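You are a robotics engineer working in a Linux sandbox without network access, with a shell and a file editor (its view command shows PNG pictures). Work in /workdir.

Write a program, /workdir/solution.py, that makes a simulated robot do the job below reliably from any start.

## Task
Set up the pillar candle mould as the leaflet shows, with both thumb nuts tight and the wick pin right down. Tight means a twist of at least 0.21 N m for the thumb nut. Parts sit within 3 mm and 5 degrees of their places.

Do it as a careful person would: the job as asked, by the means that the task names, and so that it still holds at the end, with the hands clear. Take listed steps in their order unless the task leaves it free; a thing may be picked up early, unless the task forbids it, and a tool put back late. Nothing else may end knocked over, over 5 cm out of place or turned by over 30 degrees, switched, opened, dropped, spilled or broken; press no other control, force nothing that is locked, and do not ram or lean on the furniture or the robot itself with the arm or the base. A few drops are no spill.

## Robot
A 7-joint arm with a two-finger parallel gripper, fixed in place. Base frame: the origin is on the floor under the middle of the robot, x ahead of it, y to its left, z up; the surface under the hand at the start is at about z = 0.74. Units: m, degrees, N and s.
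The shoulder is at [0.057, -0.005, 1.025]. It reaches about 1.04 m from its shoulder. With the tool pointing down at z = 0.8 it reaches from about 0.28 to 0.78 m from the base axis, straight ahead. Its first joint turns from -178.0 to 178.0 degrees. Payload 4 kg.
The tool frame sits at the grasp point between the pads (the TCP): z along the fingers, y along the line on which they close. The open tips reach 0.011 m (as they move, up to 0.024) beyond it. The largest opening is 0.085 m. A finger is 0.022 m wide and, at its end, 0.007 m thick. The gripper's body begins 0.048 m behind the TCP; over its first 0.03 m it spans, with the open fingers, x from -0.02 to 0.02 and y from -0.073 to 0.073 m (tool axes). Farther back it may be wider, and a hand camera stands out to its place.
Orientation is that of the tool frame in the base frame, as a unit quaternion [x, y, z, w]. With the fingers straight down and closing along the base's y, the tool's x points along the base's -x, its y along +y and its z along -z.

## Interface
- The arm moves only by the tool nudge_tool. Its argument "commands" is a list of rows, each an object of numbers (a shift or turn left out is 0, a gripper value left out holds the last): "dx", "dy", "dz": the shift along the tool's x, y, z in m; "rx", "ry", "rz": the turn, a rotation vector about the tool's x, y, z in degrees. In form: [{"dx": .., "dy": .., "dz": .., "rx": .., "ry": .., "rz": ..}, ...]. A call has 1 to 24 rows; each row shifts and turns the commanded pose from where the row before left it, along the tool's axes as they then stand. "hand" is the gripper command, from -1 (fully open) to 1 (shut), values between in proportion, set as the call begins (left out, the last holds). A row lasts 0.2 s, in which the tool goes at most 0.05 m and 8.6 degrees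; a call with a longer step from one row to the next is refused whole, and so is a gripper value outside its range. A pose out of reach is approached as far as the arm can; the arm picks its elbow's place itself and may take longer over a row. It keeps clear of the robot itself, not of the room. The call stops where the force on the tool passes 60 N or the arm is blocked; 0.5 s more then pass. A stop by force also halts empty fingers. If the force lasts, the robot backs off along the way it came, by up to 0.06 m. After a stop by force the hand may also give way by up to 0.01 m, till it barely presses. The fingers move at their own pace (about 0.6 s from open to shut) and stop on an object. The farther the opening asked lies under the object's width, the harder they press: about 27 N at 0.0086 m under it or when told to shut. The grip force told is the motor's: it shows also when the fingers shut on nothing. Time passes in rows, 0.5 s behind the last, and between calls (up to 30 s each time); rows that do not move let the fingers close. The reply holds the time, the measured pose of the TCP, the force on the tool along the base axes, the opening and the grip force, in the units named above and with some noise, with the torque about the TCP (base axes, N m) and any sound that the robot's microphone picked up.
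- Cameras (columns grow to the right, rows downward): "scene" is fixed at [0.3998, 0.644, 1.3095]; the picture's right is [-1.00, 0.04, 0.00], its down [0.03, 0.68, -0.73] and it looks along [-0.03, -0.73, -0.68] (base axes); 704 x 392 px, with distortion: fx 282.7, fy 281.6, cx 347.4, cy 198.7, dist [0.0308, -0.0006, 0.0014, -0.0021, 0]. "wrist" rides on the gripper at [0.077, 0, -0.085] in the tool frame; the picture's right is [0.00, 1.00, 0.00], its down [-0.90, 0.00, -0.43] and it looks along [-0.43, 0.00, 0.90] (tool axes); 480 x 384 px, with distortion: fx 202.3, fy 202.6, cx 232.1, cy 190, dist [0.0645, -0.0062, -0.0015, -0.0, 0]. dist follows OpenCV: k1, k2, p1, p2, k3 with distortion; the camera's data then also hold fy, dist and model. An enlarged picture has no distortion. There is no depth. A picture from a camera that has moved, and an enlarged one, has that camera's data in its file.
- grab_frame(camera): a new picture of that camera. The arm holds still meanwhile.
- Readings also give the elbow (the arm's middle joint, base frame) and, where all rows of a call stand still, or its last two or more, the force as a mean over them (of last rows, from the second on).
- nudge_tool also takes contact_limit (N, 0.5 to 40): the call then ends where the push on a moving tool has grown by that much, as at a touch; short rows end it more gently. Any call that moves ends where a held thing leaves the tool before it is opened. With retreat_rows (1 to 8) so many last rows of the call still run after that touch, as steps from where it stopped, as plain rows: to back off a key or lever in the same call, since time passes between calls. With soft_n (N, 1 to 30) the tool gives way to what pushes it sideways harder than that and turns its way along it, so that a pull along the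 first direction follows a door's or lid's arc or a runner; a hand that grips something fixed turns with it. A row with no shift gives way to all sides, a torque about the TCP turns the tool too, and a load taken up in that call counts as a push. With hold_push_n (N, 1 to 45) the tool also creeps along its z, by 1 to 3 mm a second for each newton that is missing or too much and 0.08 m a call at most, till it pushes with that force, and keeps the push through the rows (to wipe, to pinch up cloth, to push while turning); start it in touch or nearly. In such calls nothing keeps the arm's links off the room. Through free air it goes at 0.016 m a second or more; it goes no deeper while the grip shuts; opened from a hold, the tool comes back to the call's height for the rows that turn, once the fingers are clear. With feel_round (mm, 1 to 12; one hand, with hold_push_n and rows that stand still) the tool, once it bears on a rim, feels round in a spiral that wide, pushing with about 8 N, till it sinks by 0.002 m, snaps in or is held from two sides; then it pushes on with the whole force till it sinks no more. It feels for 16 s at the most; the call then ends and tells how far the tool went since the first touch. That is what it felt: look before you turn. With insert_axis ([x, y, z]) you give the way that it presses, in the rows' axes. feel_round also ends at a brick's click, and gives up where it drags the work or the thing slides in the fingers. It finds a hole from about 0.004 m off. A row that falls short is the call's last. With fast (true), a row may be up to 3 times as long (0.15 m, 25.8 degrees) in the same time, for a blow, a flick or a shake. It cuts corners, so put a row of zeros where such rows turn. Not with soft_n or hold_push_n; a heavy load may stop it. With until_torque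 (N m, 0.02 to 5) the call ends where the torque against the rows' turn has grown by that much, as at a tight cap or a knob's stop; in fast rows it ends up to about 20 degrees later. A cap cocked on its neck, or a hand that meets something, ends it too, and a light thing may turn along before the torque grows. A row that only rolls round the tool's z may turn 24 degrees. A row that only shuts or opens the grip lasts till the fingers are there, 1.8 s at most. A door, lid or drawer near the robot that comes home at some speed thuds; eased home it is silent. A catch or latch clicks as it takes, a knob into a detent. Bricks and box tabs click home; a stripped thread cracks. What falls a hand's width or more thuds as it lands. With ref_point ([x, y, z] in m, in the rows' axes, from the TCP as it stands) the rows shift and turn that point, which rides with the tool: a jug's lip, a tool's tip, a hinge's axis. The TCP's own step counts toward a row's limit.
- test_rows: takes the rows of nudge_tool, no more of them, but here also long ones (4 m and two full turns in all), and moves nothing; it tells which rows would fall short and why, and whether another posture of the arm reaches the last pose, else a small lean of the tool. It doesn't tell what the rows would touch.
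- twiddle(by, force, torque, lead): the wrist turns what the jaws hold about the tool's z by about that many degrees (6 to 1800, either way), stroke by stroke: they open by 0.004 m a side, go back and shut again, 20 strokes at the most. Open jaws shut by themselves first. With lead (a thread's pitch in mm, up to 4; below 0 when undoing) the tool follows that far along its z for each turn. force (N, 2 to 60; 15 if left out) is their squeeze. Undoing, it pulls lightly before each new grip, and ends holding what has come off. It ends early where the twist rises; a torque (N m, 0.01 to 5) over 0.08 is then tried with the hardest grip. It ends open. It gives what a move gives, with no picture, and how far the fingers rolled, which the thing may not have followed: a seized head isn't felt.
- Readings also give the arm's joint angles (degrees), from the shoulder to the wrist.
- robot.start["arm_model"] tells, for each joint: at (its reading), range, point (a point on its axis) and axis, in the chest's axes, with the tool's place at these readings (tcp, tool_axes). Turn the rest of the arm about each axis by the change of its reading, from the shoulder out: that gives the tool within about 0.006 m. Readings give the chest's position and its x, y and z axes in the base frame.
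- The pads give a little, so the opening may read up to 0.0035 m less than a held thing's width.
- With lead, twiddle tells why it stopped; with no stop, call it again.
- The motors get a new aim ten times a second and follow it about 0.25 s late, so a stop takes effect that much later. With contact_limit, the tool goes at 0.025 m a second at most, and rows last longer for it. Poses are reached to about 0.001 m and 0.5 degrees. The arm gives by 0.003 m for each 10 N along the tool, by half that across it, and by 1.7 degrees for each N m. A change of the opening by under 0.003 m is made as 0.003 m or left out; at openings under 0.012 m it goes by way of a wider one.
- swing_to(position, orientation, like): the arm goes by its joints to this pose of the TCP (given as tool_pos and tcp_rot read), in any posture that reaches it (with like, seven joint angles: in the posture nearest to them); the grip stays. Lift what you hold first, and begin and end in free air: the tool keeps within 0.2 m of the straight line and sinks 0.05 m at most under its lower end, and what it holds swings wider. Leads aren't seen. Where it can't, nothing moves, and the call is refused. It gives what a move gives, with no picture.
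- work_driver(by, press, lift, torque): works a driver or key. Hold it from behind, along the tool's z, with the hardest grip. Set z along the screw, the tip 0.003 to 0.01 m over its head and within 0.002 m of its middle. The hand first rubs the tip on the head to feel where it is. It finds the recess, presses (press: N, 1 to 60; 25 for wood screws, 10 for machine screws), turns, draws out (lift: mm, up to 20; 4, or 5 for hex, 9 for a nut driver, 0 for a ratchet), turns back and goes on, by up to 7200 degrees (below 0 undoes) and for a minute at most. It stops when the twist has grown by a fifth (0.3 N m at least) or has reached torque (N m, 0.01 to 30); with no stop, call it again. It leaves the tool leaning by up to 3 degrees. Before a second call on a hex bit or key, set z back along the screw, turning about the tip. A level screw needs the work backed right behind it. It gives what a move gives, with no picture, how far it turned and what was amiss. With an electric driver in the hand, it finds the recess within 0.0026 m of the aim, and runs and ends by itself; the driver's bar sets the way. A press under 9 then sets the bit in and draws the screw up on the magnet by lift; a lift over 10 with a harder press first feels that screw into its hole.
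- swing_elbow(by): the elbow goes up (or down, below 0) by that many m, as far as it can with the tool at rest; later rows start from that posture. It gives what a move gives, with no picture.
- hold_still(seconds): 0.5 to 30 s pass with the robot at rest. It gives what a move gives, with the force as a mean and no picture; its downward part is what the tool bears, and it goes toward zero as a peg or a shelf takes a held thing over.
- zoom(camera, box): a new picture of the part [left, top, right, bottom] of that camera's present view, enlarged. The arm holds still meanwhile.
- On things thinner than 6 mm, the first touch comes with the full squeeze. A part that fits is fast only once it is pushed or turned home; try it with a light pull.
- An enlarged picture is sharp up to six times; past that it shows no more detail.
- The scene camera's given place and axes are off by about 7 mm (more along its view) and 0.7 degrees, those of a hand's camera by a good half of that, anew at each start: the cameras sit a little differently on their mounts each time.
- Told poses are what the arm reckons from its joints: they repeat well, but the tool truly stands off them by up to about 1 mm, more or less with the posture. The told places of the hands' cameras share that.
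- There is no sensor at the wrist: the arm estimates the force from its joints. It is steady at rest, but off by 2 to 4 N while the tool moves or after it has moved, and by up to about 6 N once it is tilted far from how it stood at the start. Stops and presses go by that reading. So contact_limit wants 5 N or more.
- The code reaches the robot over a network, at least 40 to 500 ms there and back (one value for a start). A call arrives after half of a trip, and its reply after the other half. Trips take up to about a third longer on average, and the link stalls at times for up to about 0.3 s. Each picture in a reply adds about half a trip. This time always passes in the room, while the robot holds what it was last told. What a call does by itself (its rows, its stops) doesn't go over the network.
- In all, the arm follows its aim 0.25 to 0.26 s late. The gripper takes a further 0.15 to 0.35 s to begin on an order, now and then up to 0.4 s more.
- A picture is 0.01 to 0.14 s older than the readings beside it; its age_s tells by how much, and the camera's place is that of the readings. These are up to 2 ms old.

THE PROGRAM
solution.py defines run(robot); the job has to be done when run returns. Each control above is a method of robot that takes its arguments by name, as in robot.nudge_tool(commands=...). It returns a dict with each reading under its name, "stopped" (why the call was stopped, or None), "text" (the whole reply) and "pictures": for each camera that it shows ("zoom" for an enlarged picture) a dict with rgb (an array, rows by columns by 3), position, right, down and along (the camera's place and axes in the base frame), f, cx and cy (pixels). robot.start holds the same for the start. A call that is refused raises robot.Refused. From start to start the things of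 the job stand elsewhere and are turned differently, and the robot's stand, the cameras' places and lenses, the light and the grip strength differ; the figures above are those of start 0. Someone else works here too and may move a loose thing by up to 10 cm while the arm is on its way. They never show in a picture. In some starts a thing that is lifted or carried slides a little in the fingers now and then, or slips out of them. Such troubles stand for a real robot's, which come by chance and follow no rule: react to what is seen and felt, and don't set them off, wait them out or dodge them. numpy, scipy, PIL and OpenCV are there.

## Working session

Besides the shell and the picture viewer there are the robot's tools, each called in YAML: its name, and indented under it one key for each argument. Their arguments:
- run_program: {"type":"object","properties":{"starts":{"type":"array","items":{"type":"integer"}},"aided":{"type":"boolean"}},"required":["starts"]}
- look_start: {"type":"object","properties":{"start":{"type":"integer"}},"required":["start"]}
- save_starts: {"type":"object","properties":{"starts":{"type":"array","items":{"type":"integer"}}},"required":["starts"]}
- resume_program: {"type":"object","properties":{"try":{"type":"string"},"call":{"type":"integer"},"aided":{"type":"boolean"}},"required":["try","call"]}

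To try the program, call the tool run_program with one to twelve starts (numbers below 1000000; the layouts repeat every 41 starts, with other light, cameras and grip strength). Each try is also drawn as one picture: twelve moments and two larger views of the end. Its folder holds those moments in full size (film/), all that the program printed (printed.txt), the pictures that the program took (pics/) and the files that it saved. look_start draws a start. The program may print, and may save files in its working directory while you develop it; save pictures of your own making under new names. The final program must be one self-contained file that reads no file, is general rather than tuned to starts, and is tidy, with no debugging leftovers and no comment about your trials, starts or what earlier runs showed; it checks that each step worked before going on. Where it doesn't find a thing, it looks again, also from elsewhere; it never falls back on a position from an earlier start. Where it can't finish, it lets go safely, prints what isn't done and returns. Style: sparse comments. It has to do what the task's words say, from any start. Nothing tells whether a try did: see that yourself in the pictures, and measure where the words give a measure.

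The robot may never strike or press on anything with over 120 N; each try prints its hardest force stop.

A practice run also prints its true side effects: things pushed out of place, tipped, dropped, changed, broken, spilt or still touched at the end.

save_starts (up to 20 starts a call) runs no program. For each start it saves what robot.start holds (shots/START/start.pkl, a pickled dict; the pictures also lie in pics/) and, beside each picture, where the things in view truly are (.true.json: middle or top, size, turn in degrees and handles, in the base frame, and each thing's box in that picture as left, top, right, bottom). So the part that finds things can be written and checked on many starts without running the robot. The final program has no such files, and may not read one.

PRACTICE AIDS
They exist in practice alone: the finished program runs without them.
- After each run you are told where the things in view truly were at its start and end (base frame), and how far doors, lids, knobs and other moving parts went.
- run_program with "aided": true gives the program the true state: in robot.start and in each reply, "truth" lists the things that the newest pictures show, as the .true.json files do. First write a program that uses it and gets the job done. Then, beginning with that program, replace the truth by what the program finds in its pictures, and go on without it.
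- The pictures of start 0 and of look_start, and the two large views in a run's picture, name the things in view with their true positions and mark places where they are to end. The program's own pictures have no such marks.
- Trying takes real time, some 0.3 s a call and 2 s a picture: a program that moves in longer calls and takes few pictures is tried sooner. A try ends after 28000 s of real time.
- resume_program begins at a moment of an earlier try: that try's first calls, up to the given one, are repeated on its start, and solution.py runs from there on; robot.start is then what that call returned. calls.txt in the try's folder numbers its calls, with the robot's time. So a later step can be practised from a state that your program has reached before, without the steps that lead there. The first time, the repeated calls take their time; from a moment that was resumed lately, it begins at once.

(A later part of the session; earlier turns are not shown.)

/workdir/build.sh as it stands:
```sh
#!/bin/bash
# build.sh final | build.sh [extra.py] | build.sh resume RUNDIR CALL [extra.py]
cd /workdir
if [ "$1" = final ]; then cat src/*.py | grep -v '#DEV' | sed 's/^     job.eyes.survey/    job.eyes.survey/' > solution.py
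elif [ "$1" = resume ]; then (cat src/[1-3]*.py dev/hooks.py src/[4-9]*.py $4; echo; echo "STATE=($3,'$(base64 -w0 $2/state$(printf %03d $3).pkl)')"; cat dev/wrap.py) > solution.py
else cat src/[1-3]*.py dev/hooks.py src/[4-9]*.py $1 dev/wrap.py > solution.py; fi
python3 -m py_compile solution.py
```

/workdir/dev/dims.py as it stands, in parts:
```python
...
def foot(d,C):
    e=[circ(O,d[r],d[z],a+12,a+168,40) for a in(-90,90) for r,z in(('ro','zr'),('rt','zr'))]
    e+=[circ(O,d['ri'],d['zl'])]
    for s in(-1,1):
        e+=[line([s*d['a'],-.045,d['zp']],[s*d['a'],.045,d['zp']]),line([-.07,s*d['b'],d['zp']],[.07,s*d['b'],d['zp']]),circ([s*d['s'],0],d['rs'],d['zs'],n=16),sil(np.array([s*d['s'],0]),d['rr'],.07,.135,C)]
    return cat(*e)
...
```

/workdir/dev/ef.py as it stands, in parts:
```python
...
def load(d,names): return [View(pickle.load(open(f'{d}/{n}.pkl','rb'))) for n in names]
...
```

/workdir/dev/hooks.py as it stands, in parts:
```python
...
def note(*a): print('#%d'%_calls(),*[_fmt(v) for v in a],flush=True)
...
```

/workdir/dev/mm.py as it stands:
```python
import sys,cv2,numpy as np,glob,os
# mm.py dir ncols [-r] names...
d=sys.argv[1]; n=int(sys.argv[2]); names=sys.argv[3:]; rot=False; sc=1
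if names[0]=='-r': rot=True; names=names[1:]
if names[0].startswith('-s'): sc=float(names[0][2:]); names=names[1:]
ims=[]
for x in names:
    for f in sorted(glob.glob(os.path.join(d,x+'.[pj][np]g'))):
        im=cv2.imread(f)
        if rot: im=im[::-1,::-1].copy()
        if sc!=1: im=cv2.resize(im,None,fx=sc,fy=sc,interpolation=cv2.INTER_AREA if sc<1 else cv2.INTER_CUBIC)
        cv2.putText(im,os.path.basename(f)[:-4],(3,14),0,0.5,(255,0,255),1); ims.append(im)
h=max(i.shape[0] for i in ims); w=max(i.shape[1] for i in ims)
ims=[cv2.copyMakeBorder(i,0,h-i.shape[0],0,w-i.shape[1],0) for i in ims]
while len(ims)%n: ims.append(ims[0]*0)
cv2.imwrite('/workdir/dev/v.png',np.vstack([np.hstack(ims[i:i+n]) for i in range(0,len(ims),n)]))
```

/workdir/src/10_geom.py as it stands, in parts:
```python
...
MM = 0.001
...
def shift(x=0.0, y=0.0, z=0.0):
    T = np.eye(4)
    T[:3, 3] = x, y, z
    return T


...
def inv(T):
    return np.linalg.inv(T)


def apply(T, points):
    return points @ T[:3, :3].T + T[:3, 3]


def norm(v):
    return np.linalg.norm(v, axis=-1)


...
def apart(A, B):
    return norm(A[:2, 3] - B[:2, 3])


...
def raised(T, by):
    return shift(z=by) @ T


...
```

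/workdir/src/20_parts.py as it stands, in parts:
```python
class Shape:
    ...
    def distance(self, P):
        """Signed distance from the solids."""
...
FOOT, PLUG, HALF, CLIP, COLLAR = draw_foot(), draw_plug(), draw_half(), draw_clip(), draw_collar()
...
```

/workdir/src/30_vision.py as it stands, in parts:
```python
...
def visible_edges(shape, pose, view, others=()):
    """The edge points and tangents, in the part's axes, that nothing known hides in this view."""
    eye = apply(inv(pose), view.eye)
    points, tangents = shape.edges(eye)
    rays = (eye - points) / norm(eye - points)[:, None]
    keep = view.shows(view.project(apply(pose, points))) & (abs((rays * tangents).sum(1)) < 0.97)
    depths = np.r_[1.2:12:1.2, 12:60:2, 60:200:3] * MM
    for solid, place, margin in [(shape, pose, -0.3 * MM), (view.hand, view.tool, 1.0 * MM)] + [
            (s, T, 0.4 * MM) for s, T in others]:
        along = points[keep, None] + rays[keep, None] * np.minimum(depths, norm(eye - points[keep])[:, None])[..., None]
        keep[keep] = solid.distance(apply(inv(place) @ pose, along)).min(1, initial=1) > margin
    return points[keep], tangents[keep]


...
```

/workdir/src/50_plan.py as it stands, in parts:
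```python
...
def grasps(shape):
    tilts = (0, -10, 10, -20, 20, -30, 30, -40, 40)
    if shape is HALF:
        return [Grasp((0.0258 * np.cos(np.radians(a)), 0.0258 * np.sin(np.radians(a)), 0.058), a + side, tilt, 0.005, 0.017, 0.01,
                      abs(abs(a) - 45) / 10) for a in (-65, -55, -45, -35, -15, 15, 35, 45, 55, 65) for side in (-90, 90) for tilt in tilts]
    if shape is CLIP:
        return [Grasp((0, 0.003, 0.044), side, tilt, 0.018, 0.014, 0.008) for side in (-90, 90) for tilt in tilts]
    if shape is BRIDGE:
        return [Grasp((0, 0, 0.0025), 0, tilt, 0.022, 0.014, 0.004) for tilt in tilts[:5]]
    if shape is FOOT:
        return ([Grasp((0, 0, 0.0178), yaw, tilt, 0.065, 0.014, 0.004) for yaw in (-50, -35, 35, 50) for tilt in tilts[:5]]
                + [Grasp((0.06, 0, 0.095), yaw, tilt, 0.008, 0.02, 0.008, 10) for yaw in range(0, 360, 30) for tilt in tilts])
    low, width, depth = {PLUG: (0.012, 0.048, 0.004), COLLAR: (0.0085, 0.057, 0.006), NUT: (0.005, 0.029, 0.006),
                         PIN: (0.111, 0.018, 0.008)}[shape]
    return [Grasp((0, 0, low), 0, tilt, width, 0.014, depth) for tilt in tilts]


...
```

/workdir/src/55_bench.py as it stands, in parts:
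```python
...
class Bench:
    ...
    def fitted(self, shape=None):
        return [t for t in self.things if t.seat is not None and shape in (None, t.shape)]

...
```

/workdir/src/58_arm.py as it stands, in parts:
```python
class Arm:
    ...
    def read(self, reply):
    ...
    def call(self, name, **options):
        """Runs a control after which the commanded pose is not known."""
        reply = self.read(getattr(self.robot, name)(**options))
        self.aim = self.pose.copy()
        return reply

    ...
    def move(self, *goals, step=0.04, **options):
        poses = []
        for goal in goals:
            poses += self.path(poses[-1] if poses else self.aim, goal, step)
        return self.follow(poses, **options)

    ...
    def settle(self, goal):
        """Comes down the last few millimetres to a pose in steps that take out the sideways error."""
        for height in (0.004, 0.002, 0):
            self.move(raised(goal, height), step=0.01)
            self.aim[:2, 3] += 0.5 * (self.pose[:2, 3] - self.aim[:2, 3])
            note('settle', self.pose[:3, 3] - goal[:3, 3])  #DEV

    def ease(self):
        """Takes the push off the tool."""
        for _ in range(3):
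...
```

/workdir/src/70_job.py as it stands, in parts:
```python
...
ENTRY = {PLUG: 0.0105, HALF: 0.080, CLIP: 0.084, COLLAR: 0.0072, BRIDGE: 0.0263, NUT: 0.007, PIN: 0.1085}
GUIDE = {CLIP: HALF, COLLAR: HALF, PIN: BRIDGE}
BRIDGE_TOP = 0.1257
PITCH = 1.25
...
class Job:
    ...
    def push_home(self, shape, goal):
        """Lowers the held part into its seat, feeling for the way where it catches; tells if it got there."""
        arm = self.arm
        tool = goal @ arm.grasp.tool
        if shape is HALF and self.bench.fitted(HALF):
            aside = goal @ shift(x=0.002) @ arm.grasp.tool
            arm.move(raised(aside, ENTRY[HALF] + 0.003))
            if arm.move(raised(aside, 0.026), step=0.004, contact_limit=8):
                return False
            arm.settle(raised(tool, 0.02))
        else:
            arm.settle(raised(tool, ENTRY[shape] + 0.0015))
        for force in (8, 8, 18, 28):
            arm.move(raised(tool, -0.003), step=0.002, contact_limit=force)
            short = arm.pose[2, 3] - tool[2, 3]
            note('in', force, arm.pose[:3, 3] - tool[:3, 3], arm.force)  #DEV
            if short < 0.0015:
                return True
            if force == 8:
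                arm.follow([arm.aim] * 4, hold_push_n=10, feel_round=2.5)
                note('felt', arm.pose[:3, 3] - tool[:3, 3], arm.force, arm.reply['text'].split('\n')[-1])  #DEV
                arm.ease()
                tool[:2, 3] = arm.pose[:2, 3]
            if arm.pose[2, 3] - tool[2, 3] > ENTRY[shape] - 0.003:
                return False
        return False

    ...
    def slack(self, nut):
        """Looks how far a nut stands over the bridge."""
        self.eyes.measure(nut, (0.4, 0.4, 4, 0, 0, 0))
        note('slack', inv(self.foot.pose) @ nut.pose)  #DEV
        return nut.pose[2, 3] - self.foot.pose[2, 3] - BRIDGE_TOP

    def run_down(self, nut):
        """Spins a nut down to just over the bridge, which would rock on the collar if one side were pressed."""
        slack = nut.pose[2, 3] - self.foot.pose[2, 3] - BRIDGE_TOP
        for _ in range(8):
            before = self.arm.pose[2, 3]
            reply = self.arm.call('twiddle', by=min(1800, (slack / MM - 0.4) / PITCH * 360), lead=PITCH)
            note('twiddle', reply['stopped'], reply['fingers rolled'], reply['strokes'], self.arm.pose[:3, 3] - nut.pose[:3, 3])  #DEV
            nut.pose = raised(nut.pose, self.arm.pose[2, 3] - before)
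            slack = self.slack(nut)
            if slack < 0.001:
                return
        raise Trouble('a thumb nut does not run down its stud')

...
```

run_program:
  starts: [0]

```text
start 0: the program crashed; ended at 462 s after 292 calls; force stops 0; side effects: none; picture: runs/009_start0/film.png
truly, at the start (base frame, m): mould foot middle [0.597, 0.196, 0.81], turned -130.0 degrees; mould plug middle [0.354, 0.349, 0.751], turned -43.0 degrees; mould half middle [0.659, 0.393, 0.78], turned 132.0 degrees; mould clip middle [0.622, 0.051, 0.77], turned -87.0 degrees; mould half middle [0.462, 0.35, 0.78], turned 52.0 degrees; mould clip middle [0.551, 0.027, 0.77], turned -93.0 degrees; pouring collar middle [0.415, 0.443, 0.75], turned -93.0 degrees; mould bridge middle [0.42, 0.166, 0.751], turned -93.0 degrees; wick pin middle [0.559, -0.088, 0.81], turned -90.0 degrees; thumb nut middle [0.472, 0.138, 0.748], turned 96.0 degrees; thumb nut middle [0.472, -0.049, 0.748], turned -117.0 degrees; pin block middle [0.56, -0.089, 0.76], turned -90.0 degrees
truly, at the end (base frame, m): mould foot middle [0.597, 0.196, 0.81], turned -130.0 degrees; mould half middle [0.606, 0.206, 0.8], turned 50.0 degrees; mould clip middle [0.567, 0.221, 0.786], turned 49.0 degrees; mould half middle [0.588, 0.185, 0.8], turned -130.0 degrees; pouring collar middle [0.597, 0.195, 0.843], turned -164.0 degrees; mould bridge middle [0.597, 0.196, 0.865], turned -130.0 degrees; wick pin middle [0.559, -0.088, 0.81], turned -90.0 degrees; thumb nut middle [0.559, 0.15, 0.879], turned -73.0 degrees; thumb nut middle [0.472, -0.049, 0.748], turned -117.0 degrees
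.0|0.0 0.0 -0.6>
#191 o51 see bridge q0.96 n314 d <-0.2 -0.1 0.0|0.0 0.0 -0.0>
#193 down [-0.2 -0.2 0.2]mm [-0.9 1.1 0.4]
#194 grip 0.022 [-1.9 0.8 1.2]
#197 o52 see bridge q0.90 n273 d <0.3 -0.7 0.7|-0.2 0.1 0.3>
#198 o53 see foot q0.90 n160 d <0.1 0.1 0.1|0.0 0.0 -0.0>
#200 o54 see bridge q0.90 n273 d <-0.3 0.1 0.2|-0.0 -0.1 -0.1>
#201 settle [0.2 0.4 4.7]mm
#202 settle [0.2 0.3 2.0]mm
#203 settle [0.2 0.1 0.5]mm
#204 in 8 [0.2 -0.1 -0.3]mm [-2.8 -0.5 5.0]
#207 o55 see bridge q0.91 n293 d <0.1 -0.1 -0.1|-0.0 0.1 0.0>
#207 seated bridge <0.1 -0.1 -0.1|-0.0 0.1 0.0>
#207 == checkpoint
#207 plan nut 0
#210 o56 see nut q1.00 n122 d <-0.5 -0.4 0.0|0.0 0.0 0.0>
#212 o57 see nut q0.09 n122 d <-1.5 -0.6 0.0|0.0 0.0 0.0>
Trying again: the nut is not where it was.
#212 SETBACK the nut is not where it was
#212 == checkpoint
#221 match nut 0.485 0.969 <501.1 93.3 740.0|0.0 0.0 0.0>
#221 plan nut 0
#224 o58 see nut q1.00 n122 d <0.2 -0.2 0.0|0.0 0.0 0.0>
#226 o59 see nut q0.97 n122 d <0.6 0.7 0.0|0.0 0.0 0.0>
#228 down [-0.1 0.3 0.8]mm [-0.4 1.1 1.2]
#229 grip 0.0296 [-0.6 1.0 1.3]
#232 o60 see nut q0.96 n112 d <-0.2 -0.6 1.1|0.0 0.1 0.0>
#233 o61 see foot q0.93 n181 d <-0.1 -0.3 0.1|0.0 0.0 0.1>
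#235 o62 see nut q0.95 n111 d <0.1 -0.1 0.4|0.0 -0.1 0.0>
#236 settle [0.1 -0.3 4.2]mm
#237 settle [0.2 -0.2 2.1]mm
#238 settle [0.3 0.1 -0.3]mm
#239 in 8 [0.3 0.5 -0.3]mm [-2.4 0.7 5.4]
#240 twiddle None 950 6 [-0.0 -0.7 27.7]mm
#241 o63 see nut q0.19 n122 d <-0.3 -0.3 -0.5|0.0 0.0 -0.0>
Trying again: the nut is not where it was.
#241 SETBACK the nut is not where it was
#241 == checkpoint
#292 match nut 0.357 0.389 <821.3 100.9 740.0|0.0 0.0 0.0>
#292 match nut 0.159 0.337 <807.0 21.4 740.0|0.0 0.0 0.0>
Traceback (most recent call last):
  File "solution.py", line 1504, in run
    try: _run(rec)
         ~~~~^^^^^
  File "solution.py", line 1476, in run
    job.assemble()
    ~~~~~~~~~~~~^^
  File "solution.py", line 1464, in assemble
    if not self.next_step():
           ~~~~~~~~~~~~~~^^
  File "solution.py", line 1441, in next_step
    self.eyes.find_lost()
    ~~~~~~~~~~~~~~~~~~~^^
  File "solution.py", line 1138, in find_lost
    raise Trouble('not found: ' + ', '.join(t.shape.name for t in self.bench.things if t.lost))
<run_path>.Trouble: not found: nut
```

```bash
cd /workdir && grep -v "match\|settle\| see " runs/009_start0/printed.txt | cut -c1-230 | head -70; python3 dev/mm.py runs/009_start0 4 o056 o057 o062 o063
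```

```text
#32 calibration [2.1 -2.7 3.0 -5.7 2.7 3.0] 0.812 <596.8 195.9 740.0|0.0 0.0 49.3>
#32 == checkpoint
#32 plan plug 3.48
#39 down [-0.1 -0.2 0.6]mm [0.2 0.5 2.1]
#40 grip 0.0448 [0.4 0.6 1.8]
#52 in 8 [0.0 0.2 -0.6]mm [-0.1 2.1 6.0]
#55 seated plug <1.3 0.3 1.8|0.2 -1.4 -0.0>
#55 == checkpoint
#55 plan half 2.08
#63 down [0.4 0.3 1.1]mm [-0.1 1.3 2.5]
#64 grip 0.0064 [-0.2 1.4 2.5]
#75 in 8 [1.2 1.2 -0.3]mm [-1.9 -1.2 2.1]
#78 seated half <2.0 -0.2 -0.2|0.1 -0.4 -0.2>
#78 == checkpoint
#78 plan half 0.47
#85 down [0.4 0.4 1.4]mm [-2.0 0.8 1.8]
#86 grip 0.0056 [-2.3 0.7 1.9]
#99 in 8 [0.4 -0.3 -0.2]mm [-1.3 -0.7 3.8]
#102 seated half <0.1 0.9 -0.1|-0.0 -0.1 -4.3>
#102 == checkpoint
#102 plan clip 3.93
#109 down [-0.0 -0.0 0.9]mm [-1.7 0.0 1.8]
#110 grip 0.018 [-1.7 0.1 1.8]
#122 stopped stopped in row 5: the force on the tool changed by as much as was asked; the commanded pos
#122 in 8 [0.9 0.3 84.5]mm [-1.5 0.6 2.2]
#123 felt [0.7 2.7 84.2]mm [-4.3 0.4 9.1] chest axes: [[1.0, 0.0, 0.0002], [0.0, 1.0, 0.0001], [-0.0002, -0.0001, 1.0]]
#137 stopped stopped in row 21: the force on the tool changed by as much as was asked; the commanded po
#137 in 8 [-1.1 -0.9 0.4]mm [-0.8 0.3 2.6]
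#140 seated clip <-1.2 0.1 1.7|-0.2 -0.1 -0.2>
#140 == checkpoint
#140 plan clip 3.5
#147 down [-0.1 0.1 0.5]mm [-1.3 0.3 1.4]
#148 grip 0.018 [-1.2 0.4 1.7]
#160 stopped stopped in row 21: the force on the tool changed by as much as was asked; the commanded po
#160 in 8 [0.9 -0.1 0.0]mm [-1.4 0.3 2.1]
#163 seated clip <0.6 0.6 0.9|-0.2 -0.2 -0.5>
#163 == checkpoint
#163 plan collar 3.82
#171 down [-0.7 -0.5 -0.2]mm [-0.5 0.3 1.1]
#172 grip 0.0568 [-0.5 0.5 2.8]
#183 in 8 [0.2 -0.3 -0.4]mm [-1.1 1.2 5.5]
#186 seated collar <-0.5 0.2 -0.5|-0.0 0.1 -0.0>
#186 == checkpoint
#186 plan bridge 2.56
#193 down [-0.2 -0.2 0.2]mm [-0.9 1.1 0.4]
#194 grip 0.022 [-1.9 0.8 1.2]
#204 in 8 [0.2 -0.1 -0.3]mm [-2.8 -0.5 5.0]
#207 seated bridge <0.1 -0.1 -0.1|-0.0 0.1 0.0>
#207 == checkpoint
#207 plan nut 0
Trying again: the nut is not where it was.
#212 SETBACK the nut is not where it was
#212 == checkpoint
#221 plan nut 0
#228 down [-0.1 0.3 0.8]mm [-0.4 1.1 1.2]
#229 grip 0.0296 [-0.6 1.0 1.3]
#239 in 8 [0.3 0.5 -0.3]mm [-2.4 0.7 5.4]
#240 twiddle None 950 6 [-0.0 -0.7 27.7]mm
Trying again: the nut is not where it was.
#241 SETBACK the nut is not where it was
#241 == checkpoint
Traceback (most recent call last):
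  File "solution.py", line 1504, in run
    try: _run(rec)
         ~~~~^^^^^
  File "solution.py", line 1476, in run
```

View /workdir/dev/v.png

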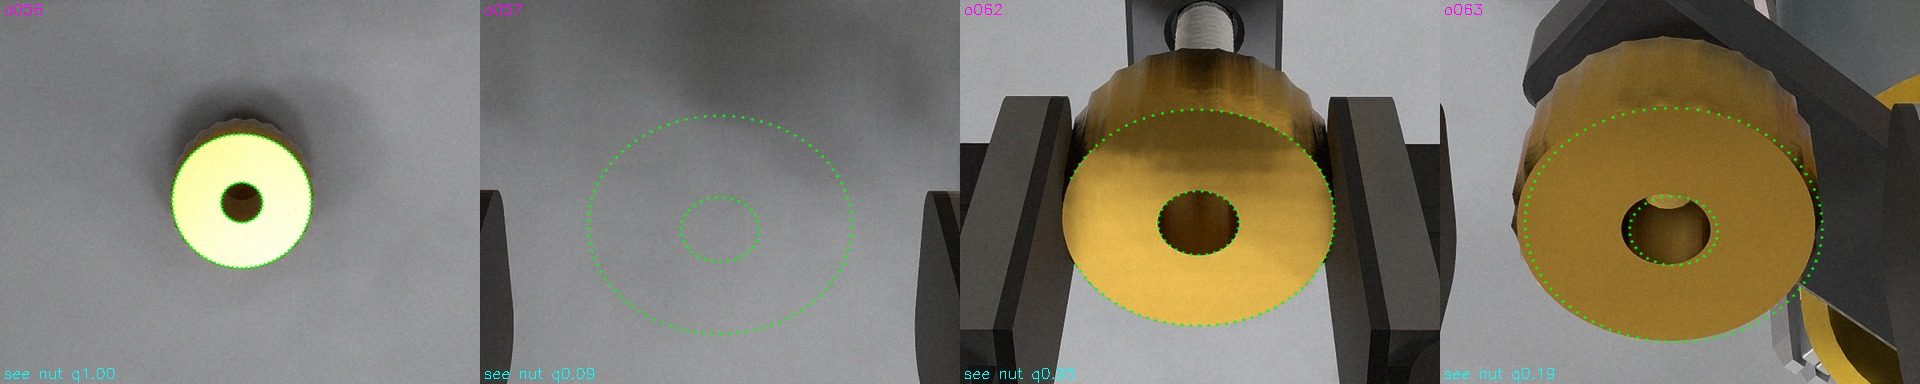

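```bash
cd /workdir && awk '/#55 == /,/#163 ==/' runs/009_start0/printed.txt | cut -c1-130; python3 - <<'E'
import pickle
log=pickle.load(open('/workdir/runs/009_start0/log.pkl','rb'))
n,k,r=log[123]; print({a:b for a,b in r.items() if a not in('text','pictures','chest axes','chest position','elbow')}, log[122][2]['time_s'])
E
```

```text
#55 == checkpoint
#55 plan half 2.08
#59 o9 see half q0.68 n296 d <1.6 -0.0 0.0|0.0 0.0 -0.5>
#61 o10 see half q0.68 n320 d <-0.1 -0.3 0.0|0.0 0.0 0.1>
#63 down [0.4 0.3 1.1]mm [-0.1 1.3 2.5]
#64 grip 0.0064 [-0.2 1.4 2.5]
#67 o11 see half q0.91 n196 d <-0.9 -1.1 0.9|-1.0 -0.2 -1.2>
#68 o12 see foot q0.84 n405 d <-0.5 0.7 -0.2|0.0 0.0 0.0>
#70 o13 see half q0.92 n196 d <-0.1 -0.2 0.4|0.0 -0.1 -0.1>
#71 settle [-0.2 -0.0 4.3]mm
#72 settle [-0.3 0.2 1.5]mm
#73 settle [-0.3 0.1 0.5]mm
#75 in 8 [1.2 1.2 -0.3]mm [-1.9 -1.2 2.1]
#78 o14 see half q0.77 n278 d <2.0 -0.2 -0.2|0.1 -0.4 -0.2>
#78 seated half <2.0 -0.2 -0.2|0.1 -0.4 -0.2>
#78 == checkpoint
#78 plan half 0.47
#81 o15 see half q0.74 n320 d <0.1 0.3 0.0|0.0 0.0 1.0>
#83 o16 see half q0.75 n322 d <0.1 -0.2 0.0|0.0 0.0 0.0>
#85 down [0.4 0.4 1.4]mm [-2.0 0.8 1.8]
#86 grip 0.0056 [-2.3 0.7 1.9]
#90 o17 see half q0.84 n243 d <-0.1 0.8 1.2|-0.0 -0.3 1.7>
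#91 o18 see foot q0.83 n322 d <0.3 -0.2 0.0|0.0 0.0 -0.1>
#93 o19 see half q0.87 n243 d <-0.2 -0.0 0.3|0.0 0.0 0.6>
#96 settle [0.7 -0.3 4.4]mm
#97 settle [-0.4 0.8 1.6]mm
#98 settle [-0.5 -0.3 0.8]mm
#99 in 8 [0.4 -0.3 -0.2]mm [-1.3 -0.7 3.8]
#102 o20 see half q0.79 n317 d <0.1 0.9 -0.1|-0.0 -0.1 -4.3>
#102 seated half <0.1 0.9 -0.1|-0.0 -0.1 -4.3>
#102 == checkpoint
#102 plan clip 3.93
#105 o21 see clip q0.89 n163 d <-0.2 -0.3 0.0|0.0 0.0 0.5>
#107 o22 see clip q0.75 n152 d <-0.3 0.9 0.0|0.0 0.0 -0.1>
#109 down [-0.0 -0.0 0.9]mm [-1.7 0.0 1.8]
#110 grip 0.018 [-1.7 0.1 1.8]
#114 o23 see clip q0.75 n124 d <1.2 -0.7 0.3|-1.3 -0.5 0.2>
#115 o24 see foot q0.91 n433 d <-0.2 -0.0 0.3|0.0 0.0 -0.0>
#116 o25 see half q0.88 n110 d <-0.1 -0.1 -0.0|0.0 0.0 0.4>
#116 o26 see half q0.88 n126 d <0.8 -0.1 -0.0|0.0 0.0 0.1>
#118 o27 see clip q0.76 n128 d <0.2 -0.2 -0.0|0.1 -0.3 -0.0>
#119 settle [-0.5 -0.5 4.4]mm
#120 settle [-0.2 -0.1 1.6]mm
#121 settle [0.2 -0.1 -0.3]mm
#122 stopped stopped in row 5: the force on the tool changed by as much as was asked; the commanded pos
#122 in 8 [0.9 0.3 84.5]mm [-1.5 0.6 2.2]
#123 felt [0.7 2.7 84.2]mm [-4.3 0.4 9.1] chest axes: [[1.0, 0.0, 0.0002], [0.0, 1.0, 0.0001], [-0.0002, -0.0001, 1.0]]
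#128 o28 see clip q0.71 n128 d <-0.3 0.1 0.0|0.3 0.9 -0.1>
#129 o29 see foot q0.88 n437 d <-0.2 -0.2 -0.0|0.0 0.0 0.0>
#130 o30 see half q0.89 n102 d <0.1 0.6 -0.0|0.0 0.0 -0.8>
#130 o31 see half q0.79 n126 d <0.0 -0.6 -0.0|0.0 0.0 -1.4>
#132 o32 see clip q0.72 n127 d <-0.2 0.1 -0.1|0.1 -0.2 -0.2>
#133 settle [-0.5 -0.2 2.4]mm
#134 settle [0.8 0.0 2.0]mm
#135 settle [0.3 -0.1 0.4]mm
#137 stopped stopped in row 21: the force on the tool changed by as much as was asked; the commanded po
#137 in 8 [-1.1 -0.9 0.4]mm [-0.8 0.3 2.6]
#140 o33 see clip q0.77 n135 d <-1.2 0.1 1.7|-0.2 -0.1 -0.2>
#140 seated clip <-1.2 0.1 1.7|-0.2 -0.1 -0.2>
#140 == checkpoint
#140 plan clip 3.5
#143 o34 see clip q0.88 n164 d <0.3 0.2 0.0|0.0 0.0 0.6>
#145 o35 see clip q0.74 n153 d <-0.4 0.0 0.0|0.0 0.0 0.0>
#147 down [-0.1 0.1 0.5]mm [-1.3 0.3 1.4]
#148 grip 0.018 [-1.2 0.4 1.7]
#151 o36 see clip q0.76 n108 d <0.9 0.2 0.5|-0.1 -0.6 -0.1>
#152 o37 see foot q0.84 n437 d <1.2 -0.2 0.2|0.0 0.0 -0.0>
#153 o38 see half q0.72 n153 d <0.7 0.4 0.0|0.0 0.0 -0.7>
#153 o39 see half q0.77 n112 d <-0.9 -0.3 -0.0|0.0 0.0 0.0>
#155 o40 see clip q0.73 n109 d <-0.1 -0.2 -0.3|-0.3 0.2 -0.1>
#156 settle [0.4 0.2 4.2]mm
#157 settle [-0.0 -0.2 2.4]mm
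#158 settle [-0.3 -0.2 -0.8]mm
#160 stopped stopped in row 21: the force on the tool changed by as much as was asked; the commanded po
#160 in 8 [0.9 -0.1 0.0]mm [-1.4 0.3 2.1]
#163 o41 see clip q0.80 n135 d <0.6 0.6 0.9|-0.2 -0.2 -0.5>
#163 seated clip <0.6 0.6 0.9|-0.2 -0.2 -0.5>
#163 == checkpoint
{'stopped': None, 'time_s': 206.6, 'tool_pos': [0.5663, 0.2267, 0.9094], 'tcp_rot': [0.343, 0.939, -0.006, -0.011], 'force': [-4.3, 0.4, 9.1], 'mean force': [-1.58, 1.32, 8.82], 'torque': [-0.12, -0.15, -0.11], 'gripper_width': 0.018, 'finger_force': 26.5, 'joint angles': [12.7, 42.7, -21.3, 72.2, 14.7, 69.1, 105.5], "joints allow a turn about the tool's z of": [320.0, -90.0], 'the tool went since the first touch': [-0.0003, 0.0019, -0.0002]} 189.5
```

```bash
cd /workdir && python3 dev/mm.py runs/009_start0 4 o010 o012 o016 o018 o021 o022 o023 o024 o026 o027 o028 o031
```

```text
(no output)
```

View /workdir/dev/v.png

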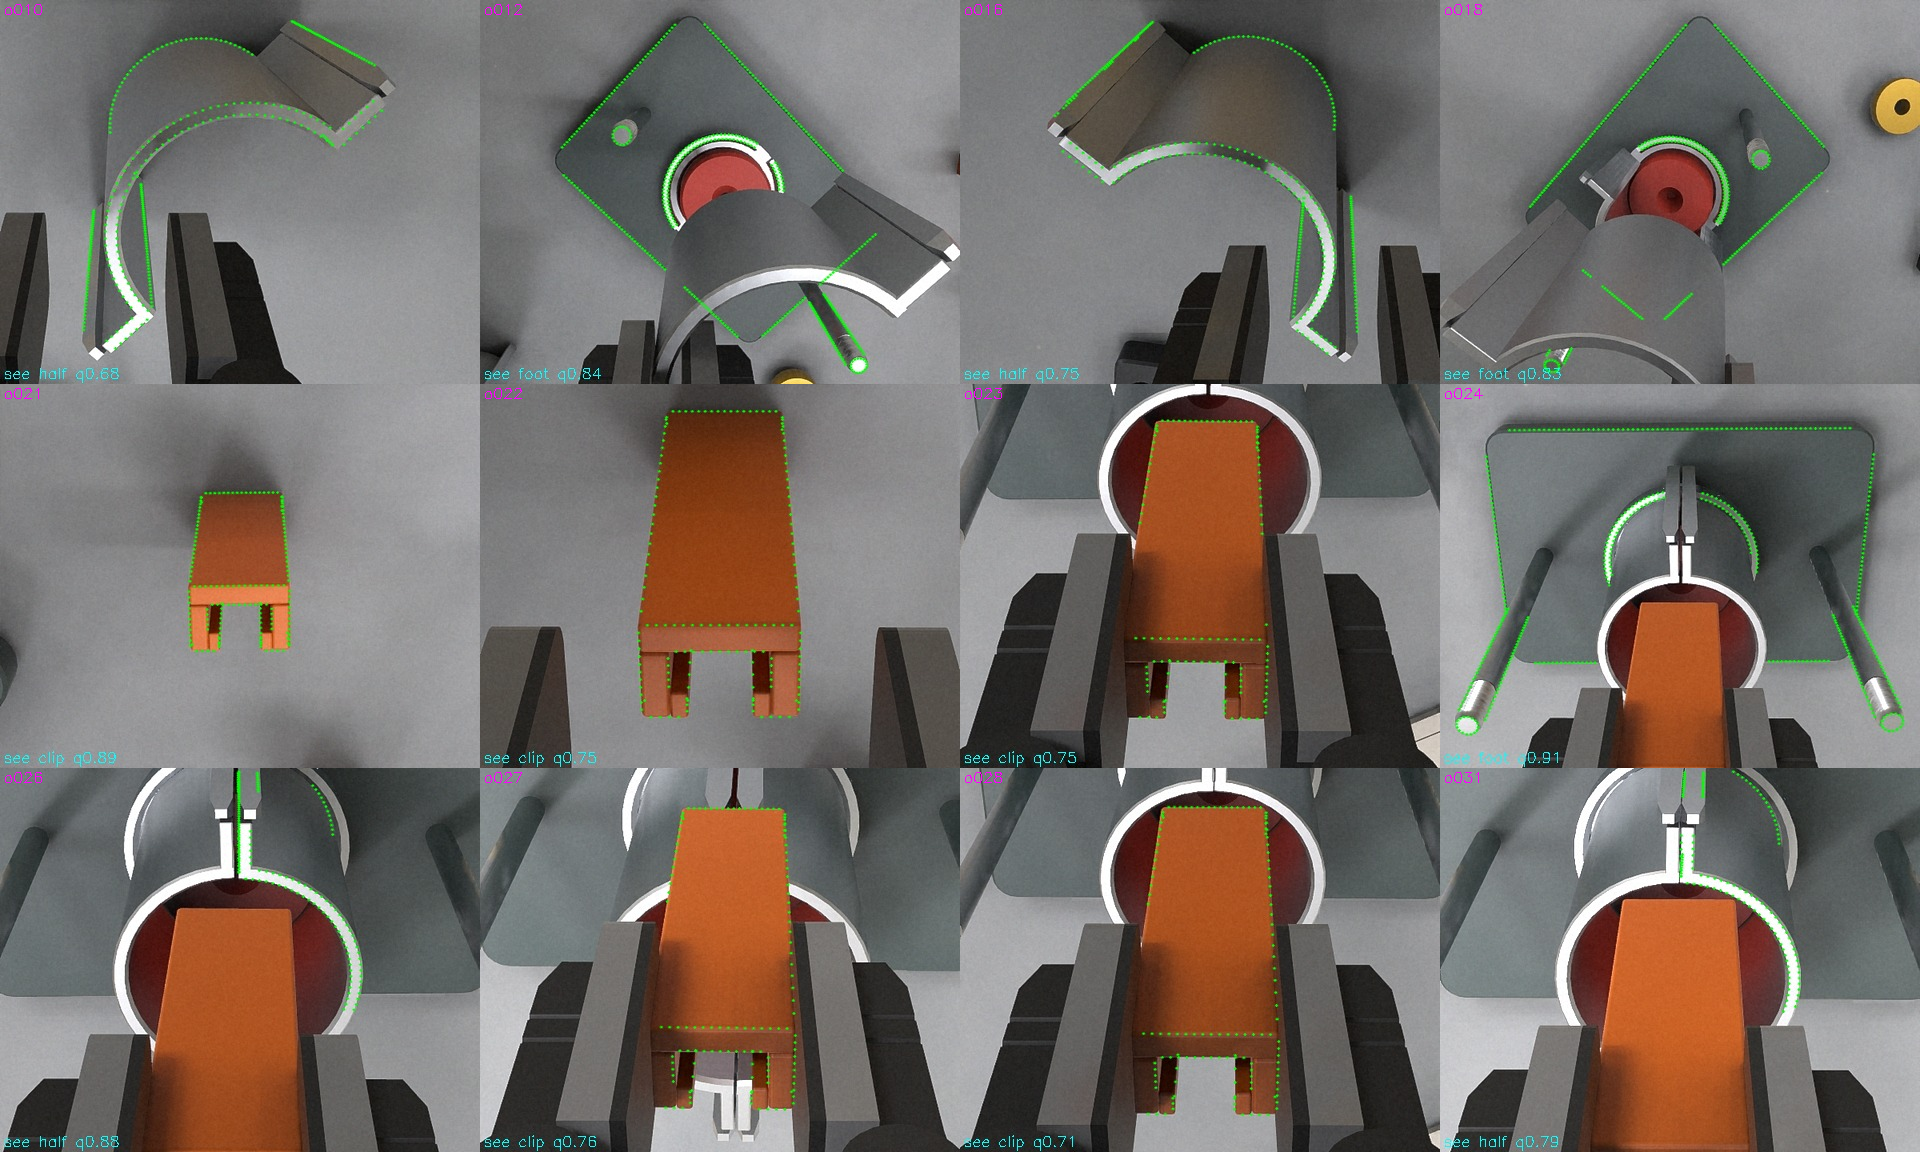

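```bash
cd /workdir && mkdir -p bak && cp -r src bak/src_a && python3 - <<'E'
def sub(p,a,b):
    s=open(p).read(); assert s.count(a)==1,(p,a,s.count(a)); open(p,'w').write(s.replace(a,b))
sub('src/30_vision.py',"""    depths = np.r_[1.2:12:1.2, 12:60:2, 60:200:3] * MM
    for solid, place, margin in [(shape, pose, -0.3 * MM), (view.hand, view.tool, 1.0 * MM)] + [
            (s, T, 0.4 * MM) for s, T in others]:
        along = points[keep, None] + rays[keep, None] * np.minimum(depths, norm(eye - points[keep])[:, None])[..., None]
        keep[keep] = solid.distance(apply(inv(place) @ pose, along)).min(1, initial=1) > margin
""","""    depths = np.r_[1.2:12:1.2, 12:60:2, 60:300:3] * MM
    margins = 0.35 * np.gradient(depths)
    for solid, place, margin in [(shape, pose, -0.3 * MM), (view.hand, view.tool, MM)] + [(s, T, margins) for s, T in others]:
        along = points[keep, None] + rays[keep, None] * np.minimum(depths, norm(eye - points[keep])[:, None])[..., None]
        keep[keep] = (solid.distance(apply(inv(place) @ pose, along)) > margin).all(1)
""")
sub('src/58_arm.py',"""        \"\"\"Comes down the last few millimetres to a pose in steps that take out the sideways error.\"\"\"
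        for height in (0.004, 0.002, 0):
            self.move(raised(goal, height), step=0.01)
            self.aim[:2, 3] += 0.5 * (self.pose[:2, 3] - self.aim[:2, 3])
            note('settle', self.pose[:3, 3] - goal[:3, 3])  #DEV
""","""        \"\"\"Comes down the last few millimetres to a pose in steps that take out the sideways error.\"\"\"
        for height in (0.003, 0.0015, 0, 0, 0, 0):
            self.move(raised(goal, height), step=0.01)
            note('settle', self.pose[:3, 3] - goal[:3, 3])  #DEV
            if height == 0 and apart(self.pose, goal) < 0.35 * MM:
                return
            self.aim[:2, 3] += 0.3 * (self.pose[:2, 3] - self.aim[:2, 3])
""")
sub('src/70_job.py',"GUIDE = {CLIP: HALF,","GUIDE = {HALF: HALF, CLIP: HALF,")
sub('src/70_job.py',"""        if shape is HALF and self.bench.fitted(HALF):
            aside = goal @ shift(x=0.002) @ arm.grasp.tool
            arm.move(raised(aside, ENTRY[HALF] + 0.003))
            if arm.move(raised(aside, 0.026), step=0.004, contact_limit=8):
                return False
            arm.settle(raised(tool, 0.02))
        else:
            arm.settle(raised(tool, ENTRY[shape] + 0.0015))
""","""        if shape is HALF:
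            aside = goal @ shift(x=0.0025) @ arm.grasp.tool
            arm.move(raised(aside, ENTRY[HALF] + 0.003))
            if arm.move(raised(aside, 0.014), step=0.004, contact_limit=8):
                return False
            arm.settle(raised(tool, 0.0075))
            if not arm.move(raised(tool, 0.0045), step=0.002, contact_limit=8):
                arm.settle(raised(tool, 0.001))
        else:
            arm.settle(raised(tool, ENTRY[shape] + 0.0012))
""")
sub('src/70_job.py',"""                note('felt', arm.pose[:3, 3] - tool[:3, 3], arm.force, arm.reply['text'].split('\\n')[-1])  #DEV""","""                note('felt', arm.pose[:3, 3] - tool[:3, 3], arm.force, arm.reply['stopped'])  #DEV""")
sub('src/70_job.py',"(0.4, 0.4, 4, 0, 0, 0)","(2, 2, 4, 0, 0, 0)")
sub('src/70_job.py',"""        slack = nut.pose[2, 3] - self.foot.pose[2, 3] - BRIDGE_TOP
        for _ in range(8):
            before = self.arm.pose[2, 3]
            reply = self.arm.call('twiddle', by=min(1800, (slack / MM - 0.4) / PITCH * 360), lead=PITCH)
            note('twiddle', reply['stopped'], reply['fingers rolled'], reply['strokes'], self.arm.pose[:3, 3] - nut.pose[:3, 3])  #DEV
            nut.pose = raised(nut.pose, self.arm.pose[2, 3] - before)
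            slack = self.slack(nut)
            if slack < 0.001:
                return
""","""        left = (nut.seat[2, 3] - BRIDGE_TOP) / MM / PITCH * 360
        for _ in range(8):
            reply = self.arm.call('twiddle', by=min(1800, left), lead=PITCH)
            note('twiddle', reply['stopped'], reply['fingers rolled'], reply['strokes'], self.arm.pose[:3, 3] - nut.pose[:3, 3])  #DEV
            left -= reply['fingers rolled']
            nut.pose = raised(nut.pose, -reply['fingers rolled'] / 360 * PITCH * MM)
            slack = self.slack(nut)
            if left < 30 or reply['stopped']:
                if slack < 0.0018:
                    return
                left = (slack / MM - 0.8) / PITCH * 360
""")
E
./build.sh
```

```text
(no output)
```

run_program:
  starts: [0]

```text
start 0: the program ran to its end; ended at 848 s after 340 calls; force stops 0; side effects: none; picture: runs/010_start0/film.png
truly, at the start (base frame, m): mould foot middle [0.597, 0.196, 0.81], turned -130.0 degrees; mould plug middle [0.354, 0.349, 0.751], turned -43.0 degrees; mould half middle [0.659, 0.393, 0.78], turned 132.0 degrees; mould clip middle [0.622, 0.051, 0.77], turned -87.0 degrees; mould half middle [0.462, 0.35, 0.78], turned 52.0 degrees; mould clip middle [0.551, 0.027, 0.77], turned -93.0 degrees; pouring collar middle [0.415, 0.443, 0.75], turned -93.0 degrees; mould bridge middle [0.42, 0.166, 0.751], turned -93.0 degrees; wick pin middle [0.559, -0.088, 0.81], turned -90.0 degrees; thumb nut middle [0.472, 0.138, 0.748], turned 96.0 degrees; thumb nut middle [0.472, -0.049, 0.748], turned -117.0 degrees; pin block middle [0.56, -0.089, 0.76], turned -90.0 degrees
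truly, at the end (base frame, m): mould foot middle [0.597, 0.196, 0.81], turned -130.0 degrees; mould plug middle [0.597, 0.196, 0.769], turned -114.0 degrees; mould half middle [0.606, 0.206, 0.8], turned 48.0 degrees; mould clip middle [0.626, 0.168, 0.786], turned -138.0 degrees; mould half middle [0.588, 0.185, 0.8], turned -132.0 degrees; mould clip middle [0.567, 0.222, 0.786], turned 49.0 degrees; pouring collar middle [0.597, 0.196, 0.843], turned 46.0 degrees; mould bridge middle [0.597, 0.196, 0.865], turned -130.0 degrees; wick pin middle [0.597, 0.196, 0.831], turned 4.0 degrees; thumb nut middle [0.559, 0.15, 0.874], turned 111.0 degrees; thumb nut middle [0.636, 0.242, 0.874], turned 134.0 degrees; leaflet middle [0.881, 0.148, 0.873], turned -101.0 degrees; pin block middle [0.56, -0.089, 0.76], turned -90.0 degrees
0.0 0.0 0.0>
#273 slack <-60.2 -0.3 125.2|0.0 -0.4 0.1>
#273 == checkpoint
#273 plan nut 0
#276 o72 see nut q1.00 n122 d <-0.6 -1.8 0.0|0.0 0.0 0.0>
#278 o73 see nut q0.97 n122 d <-0.1 -0.0 0.0|0.0 0.0 0.0>
#280 down [-0.1 -0.7 1.3]mm [-0.1 -0.1 0.5]
#281 grip 0.0296 [0.0 -0.1 0.2]
#284 o74 see nut q0.91 n113 d <0.6 0.4 1.1|0.1 -0.3 -0.0>
#285 o75 see foot q0.87 n249 d <0.1 0.2 -0.3|0.0 0.0 -0.1>
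#287 o76 see nut q0.92 n112 d <0.1 0.0 0.1|0.0 -0.1 0.0>
#288 settle [0.5 -0.8 3.8]mm
#289 settle [-0.3 0.4 1.0]mm
#290 settle [-0.0 0.0 -0.1]mm
#291 in 8 [-0.4 -0.2 0.3]mm [-1.9 -1.5 5.3]
#292 twiddle None 800 5 [0.6 -0.0 28.0]mm
#293 o77 see nut q0.86 n122 d <-0.2 -0.0 -0.1|0.0 0.0 0.0>
#293 slack <59.7 0.4 130.5|0.1 -0.0 -119.7>
#294 twiddle None 900 6 [0.4 -0.3 27.3]mm
#295 o78 see nut q0.84 n122 d <0.0 0.2 -0.2|-0.0 0.0 -0.0>
#295 slack <59.9 0.2 127.2|0.1 -0.0 -119.7>
#296 twiddle None 402 4 [0.2 -0.5 30.1]mm
#297 o79 see nut q0.98 n122 d <0.2 0.2 0.2|-0.0 0.0 0.0>
#297 slack <60.0 -0.0 126.0|0.1 -0.0 -119.7>
#297 == checkpoint
#298 tighten the twist at the wrist rose to the torque asked for 108 3 stopped: the twist at the wrist rose to the torque asked for
#299 o80 see nut q0.90 n122 d <0.1 -0.1 -0.7|-0.0 0.0 0.0>
#299 slack <59.9 -0.1 125.3|0.1 -0.0 -119.7>
#302 o81 see nut q0.68 n122 d <-0.4 -0.1 -0.0|0.0 0.0 0.0>
#304 o82 see nut q0.72 n122 d <0.1 -0.1 -0.0|0.0 0.0 0.0>
#306 down [-0.1 0.1 0.7]mm [0.1 0.8 2.5]
#307 tighten the twist at the wrist rose to the torque asked for 66 2 stopped: the twist at the wrist rose to the torque asked for
#308 o83 see nut q0.89 n122 d <0.6 -0.0 0.8|0.0 0.0 -0.0>
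#308 slack <-59.8 -0.6 126.0|0.0 -0.4 0.1>
#308 == checkpoint
#308 plan pin 3.05
#311 o84 see pin q0.81 n220 d <-0.8 -0.6 -0.0|-0.4 0.4 -0.0>
#313 o85 see pin q0.83 n220 d <0.2 -0.4 -0.0|0.1 -0.1 -0.0>
#315 down [0.4 -0.2 1.3]mm [-1.4 -0.3 0.5]
#316 grip 0.018 [-1.2 -0.5 0.8]
#319 o86 see pin q0.82 n203 d <-0.3 -0.5 2.3|0.2 0.1 0.0>
#320 o87 see foot q0.93 n232 d <-0.1 0.0 0.2|0.0 0.0 0.0>
#321 o88 see bridge q0.84 n267 d <-0.0 0.6 0.0|0.0 0.0 0.1>
#323 o89 see pin q0.84 n201 d <-0.4 0.1 0.4|-0.1 0.1 -0.0>
#324 settle [0.6 -0.6 2.9]mm
#325 settle [0.0 0.5 1.5]mm
#326 settle [0.5 0.1 -0.4]mm
#327 settle [0.6 0.2 -0.2]mm
#328 settle [0.1 -0.2 0.1]mm
#331 in 8 [0.5 -0.9 -1.9]mm [-1.7 0.9 4.5]
#334 o90 see pin q0.90 n184 d <-0.6 0.3 -1.6|0.1 0.0 0.0>
#334 seated pin <-0.7 0.5 -1.6|0.1 0.0 0.0>
#334 == checkpoint
#338 pressed -2.27 [-3.2 -0.6 14.4]
#339 == checkpoint
```

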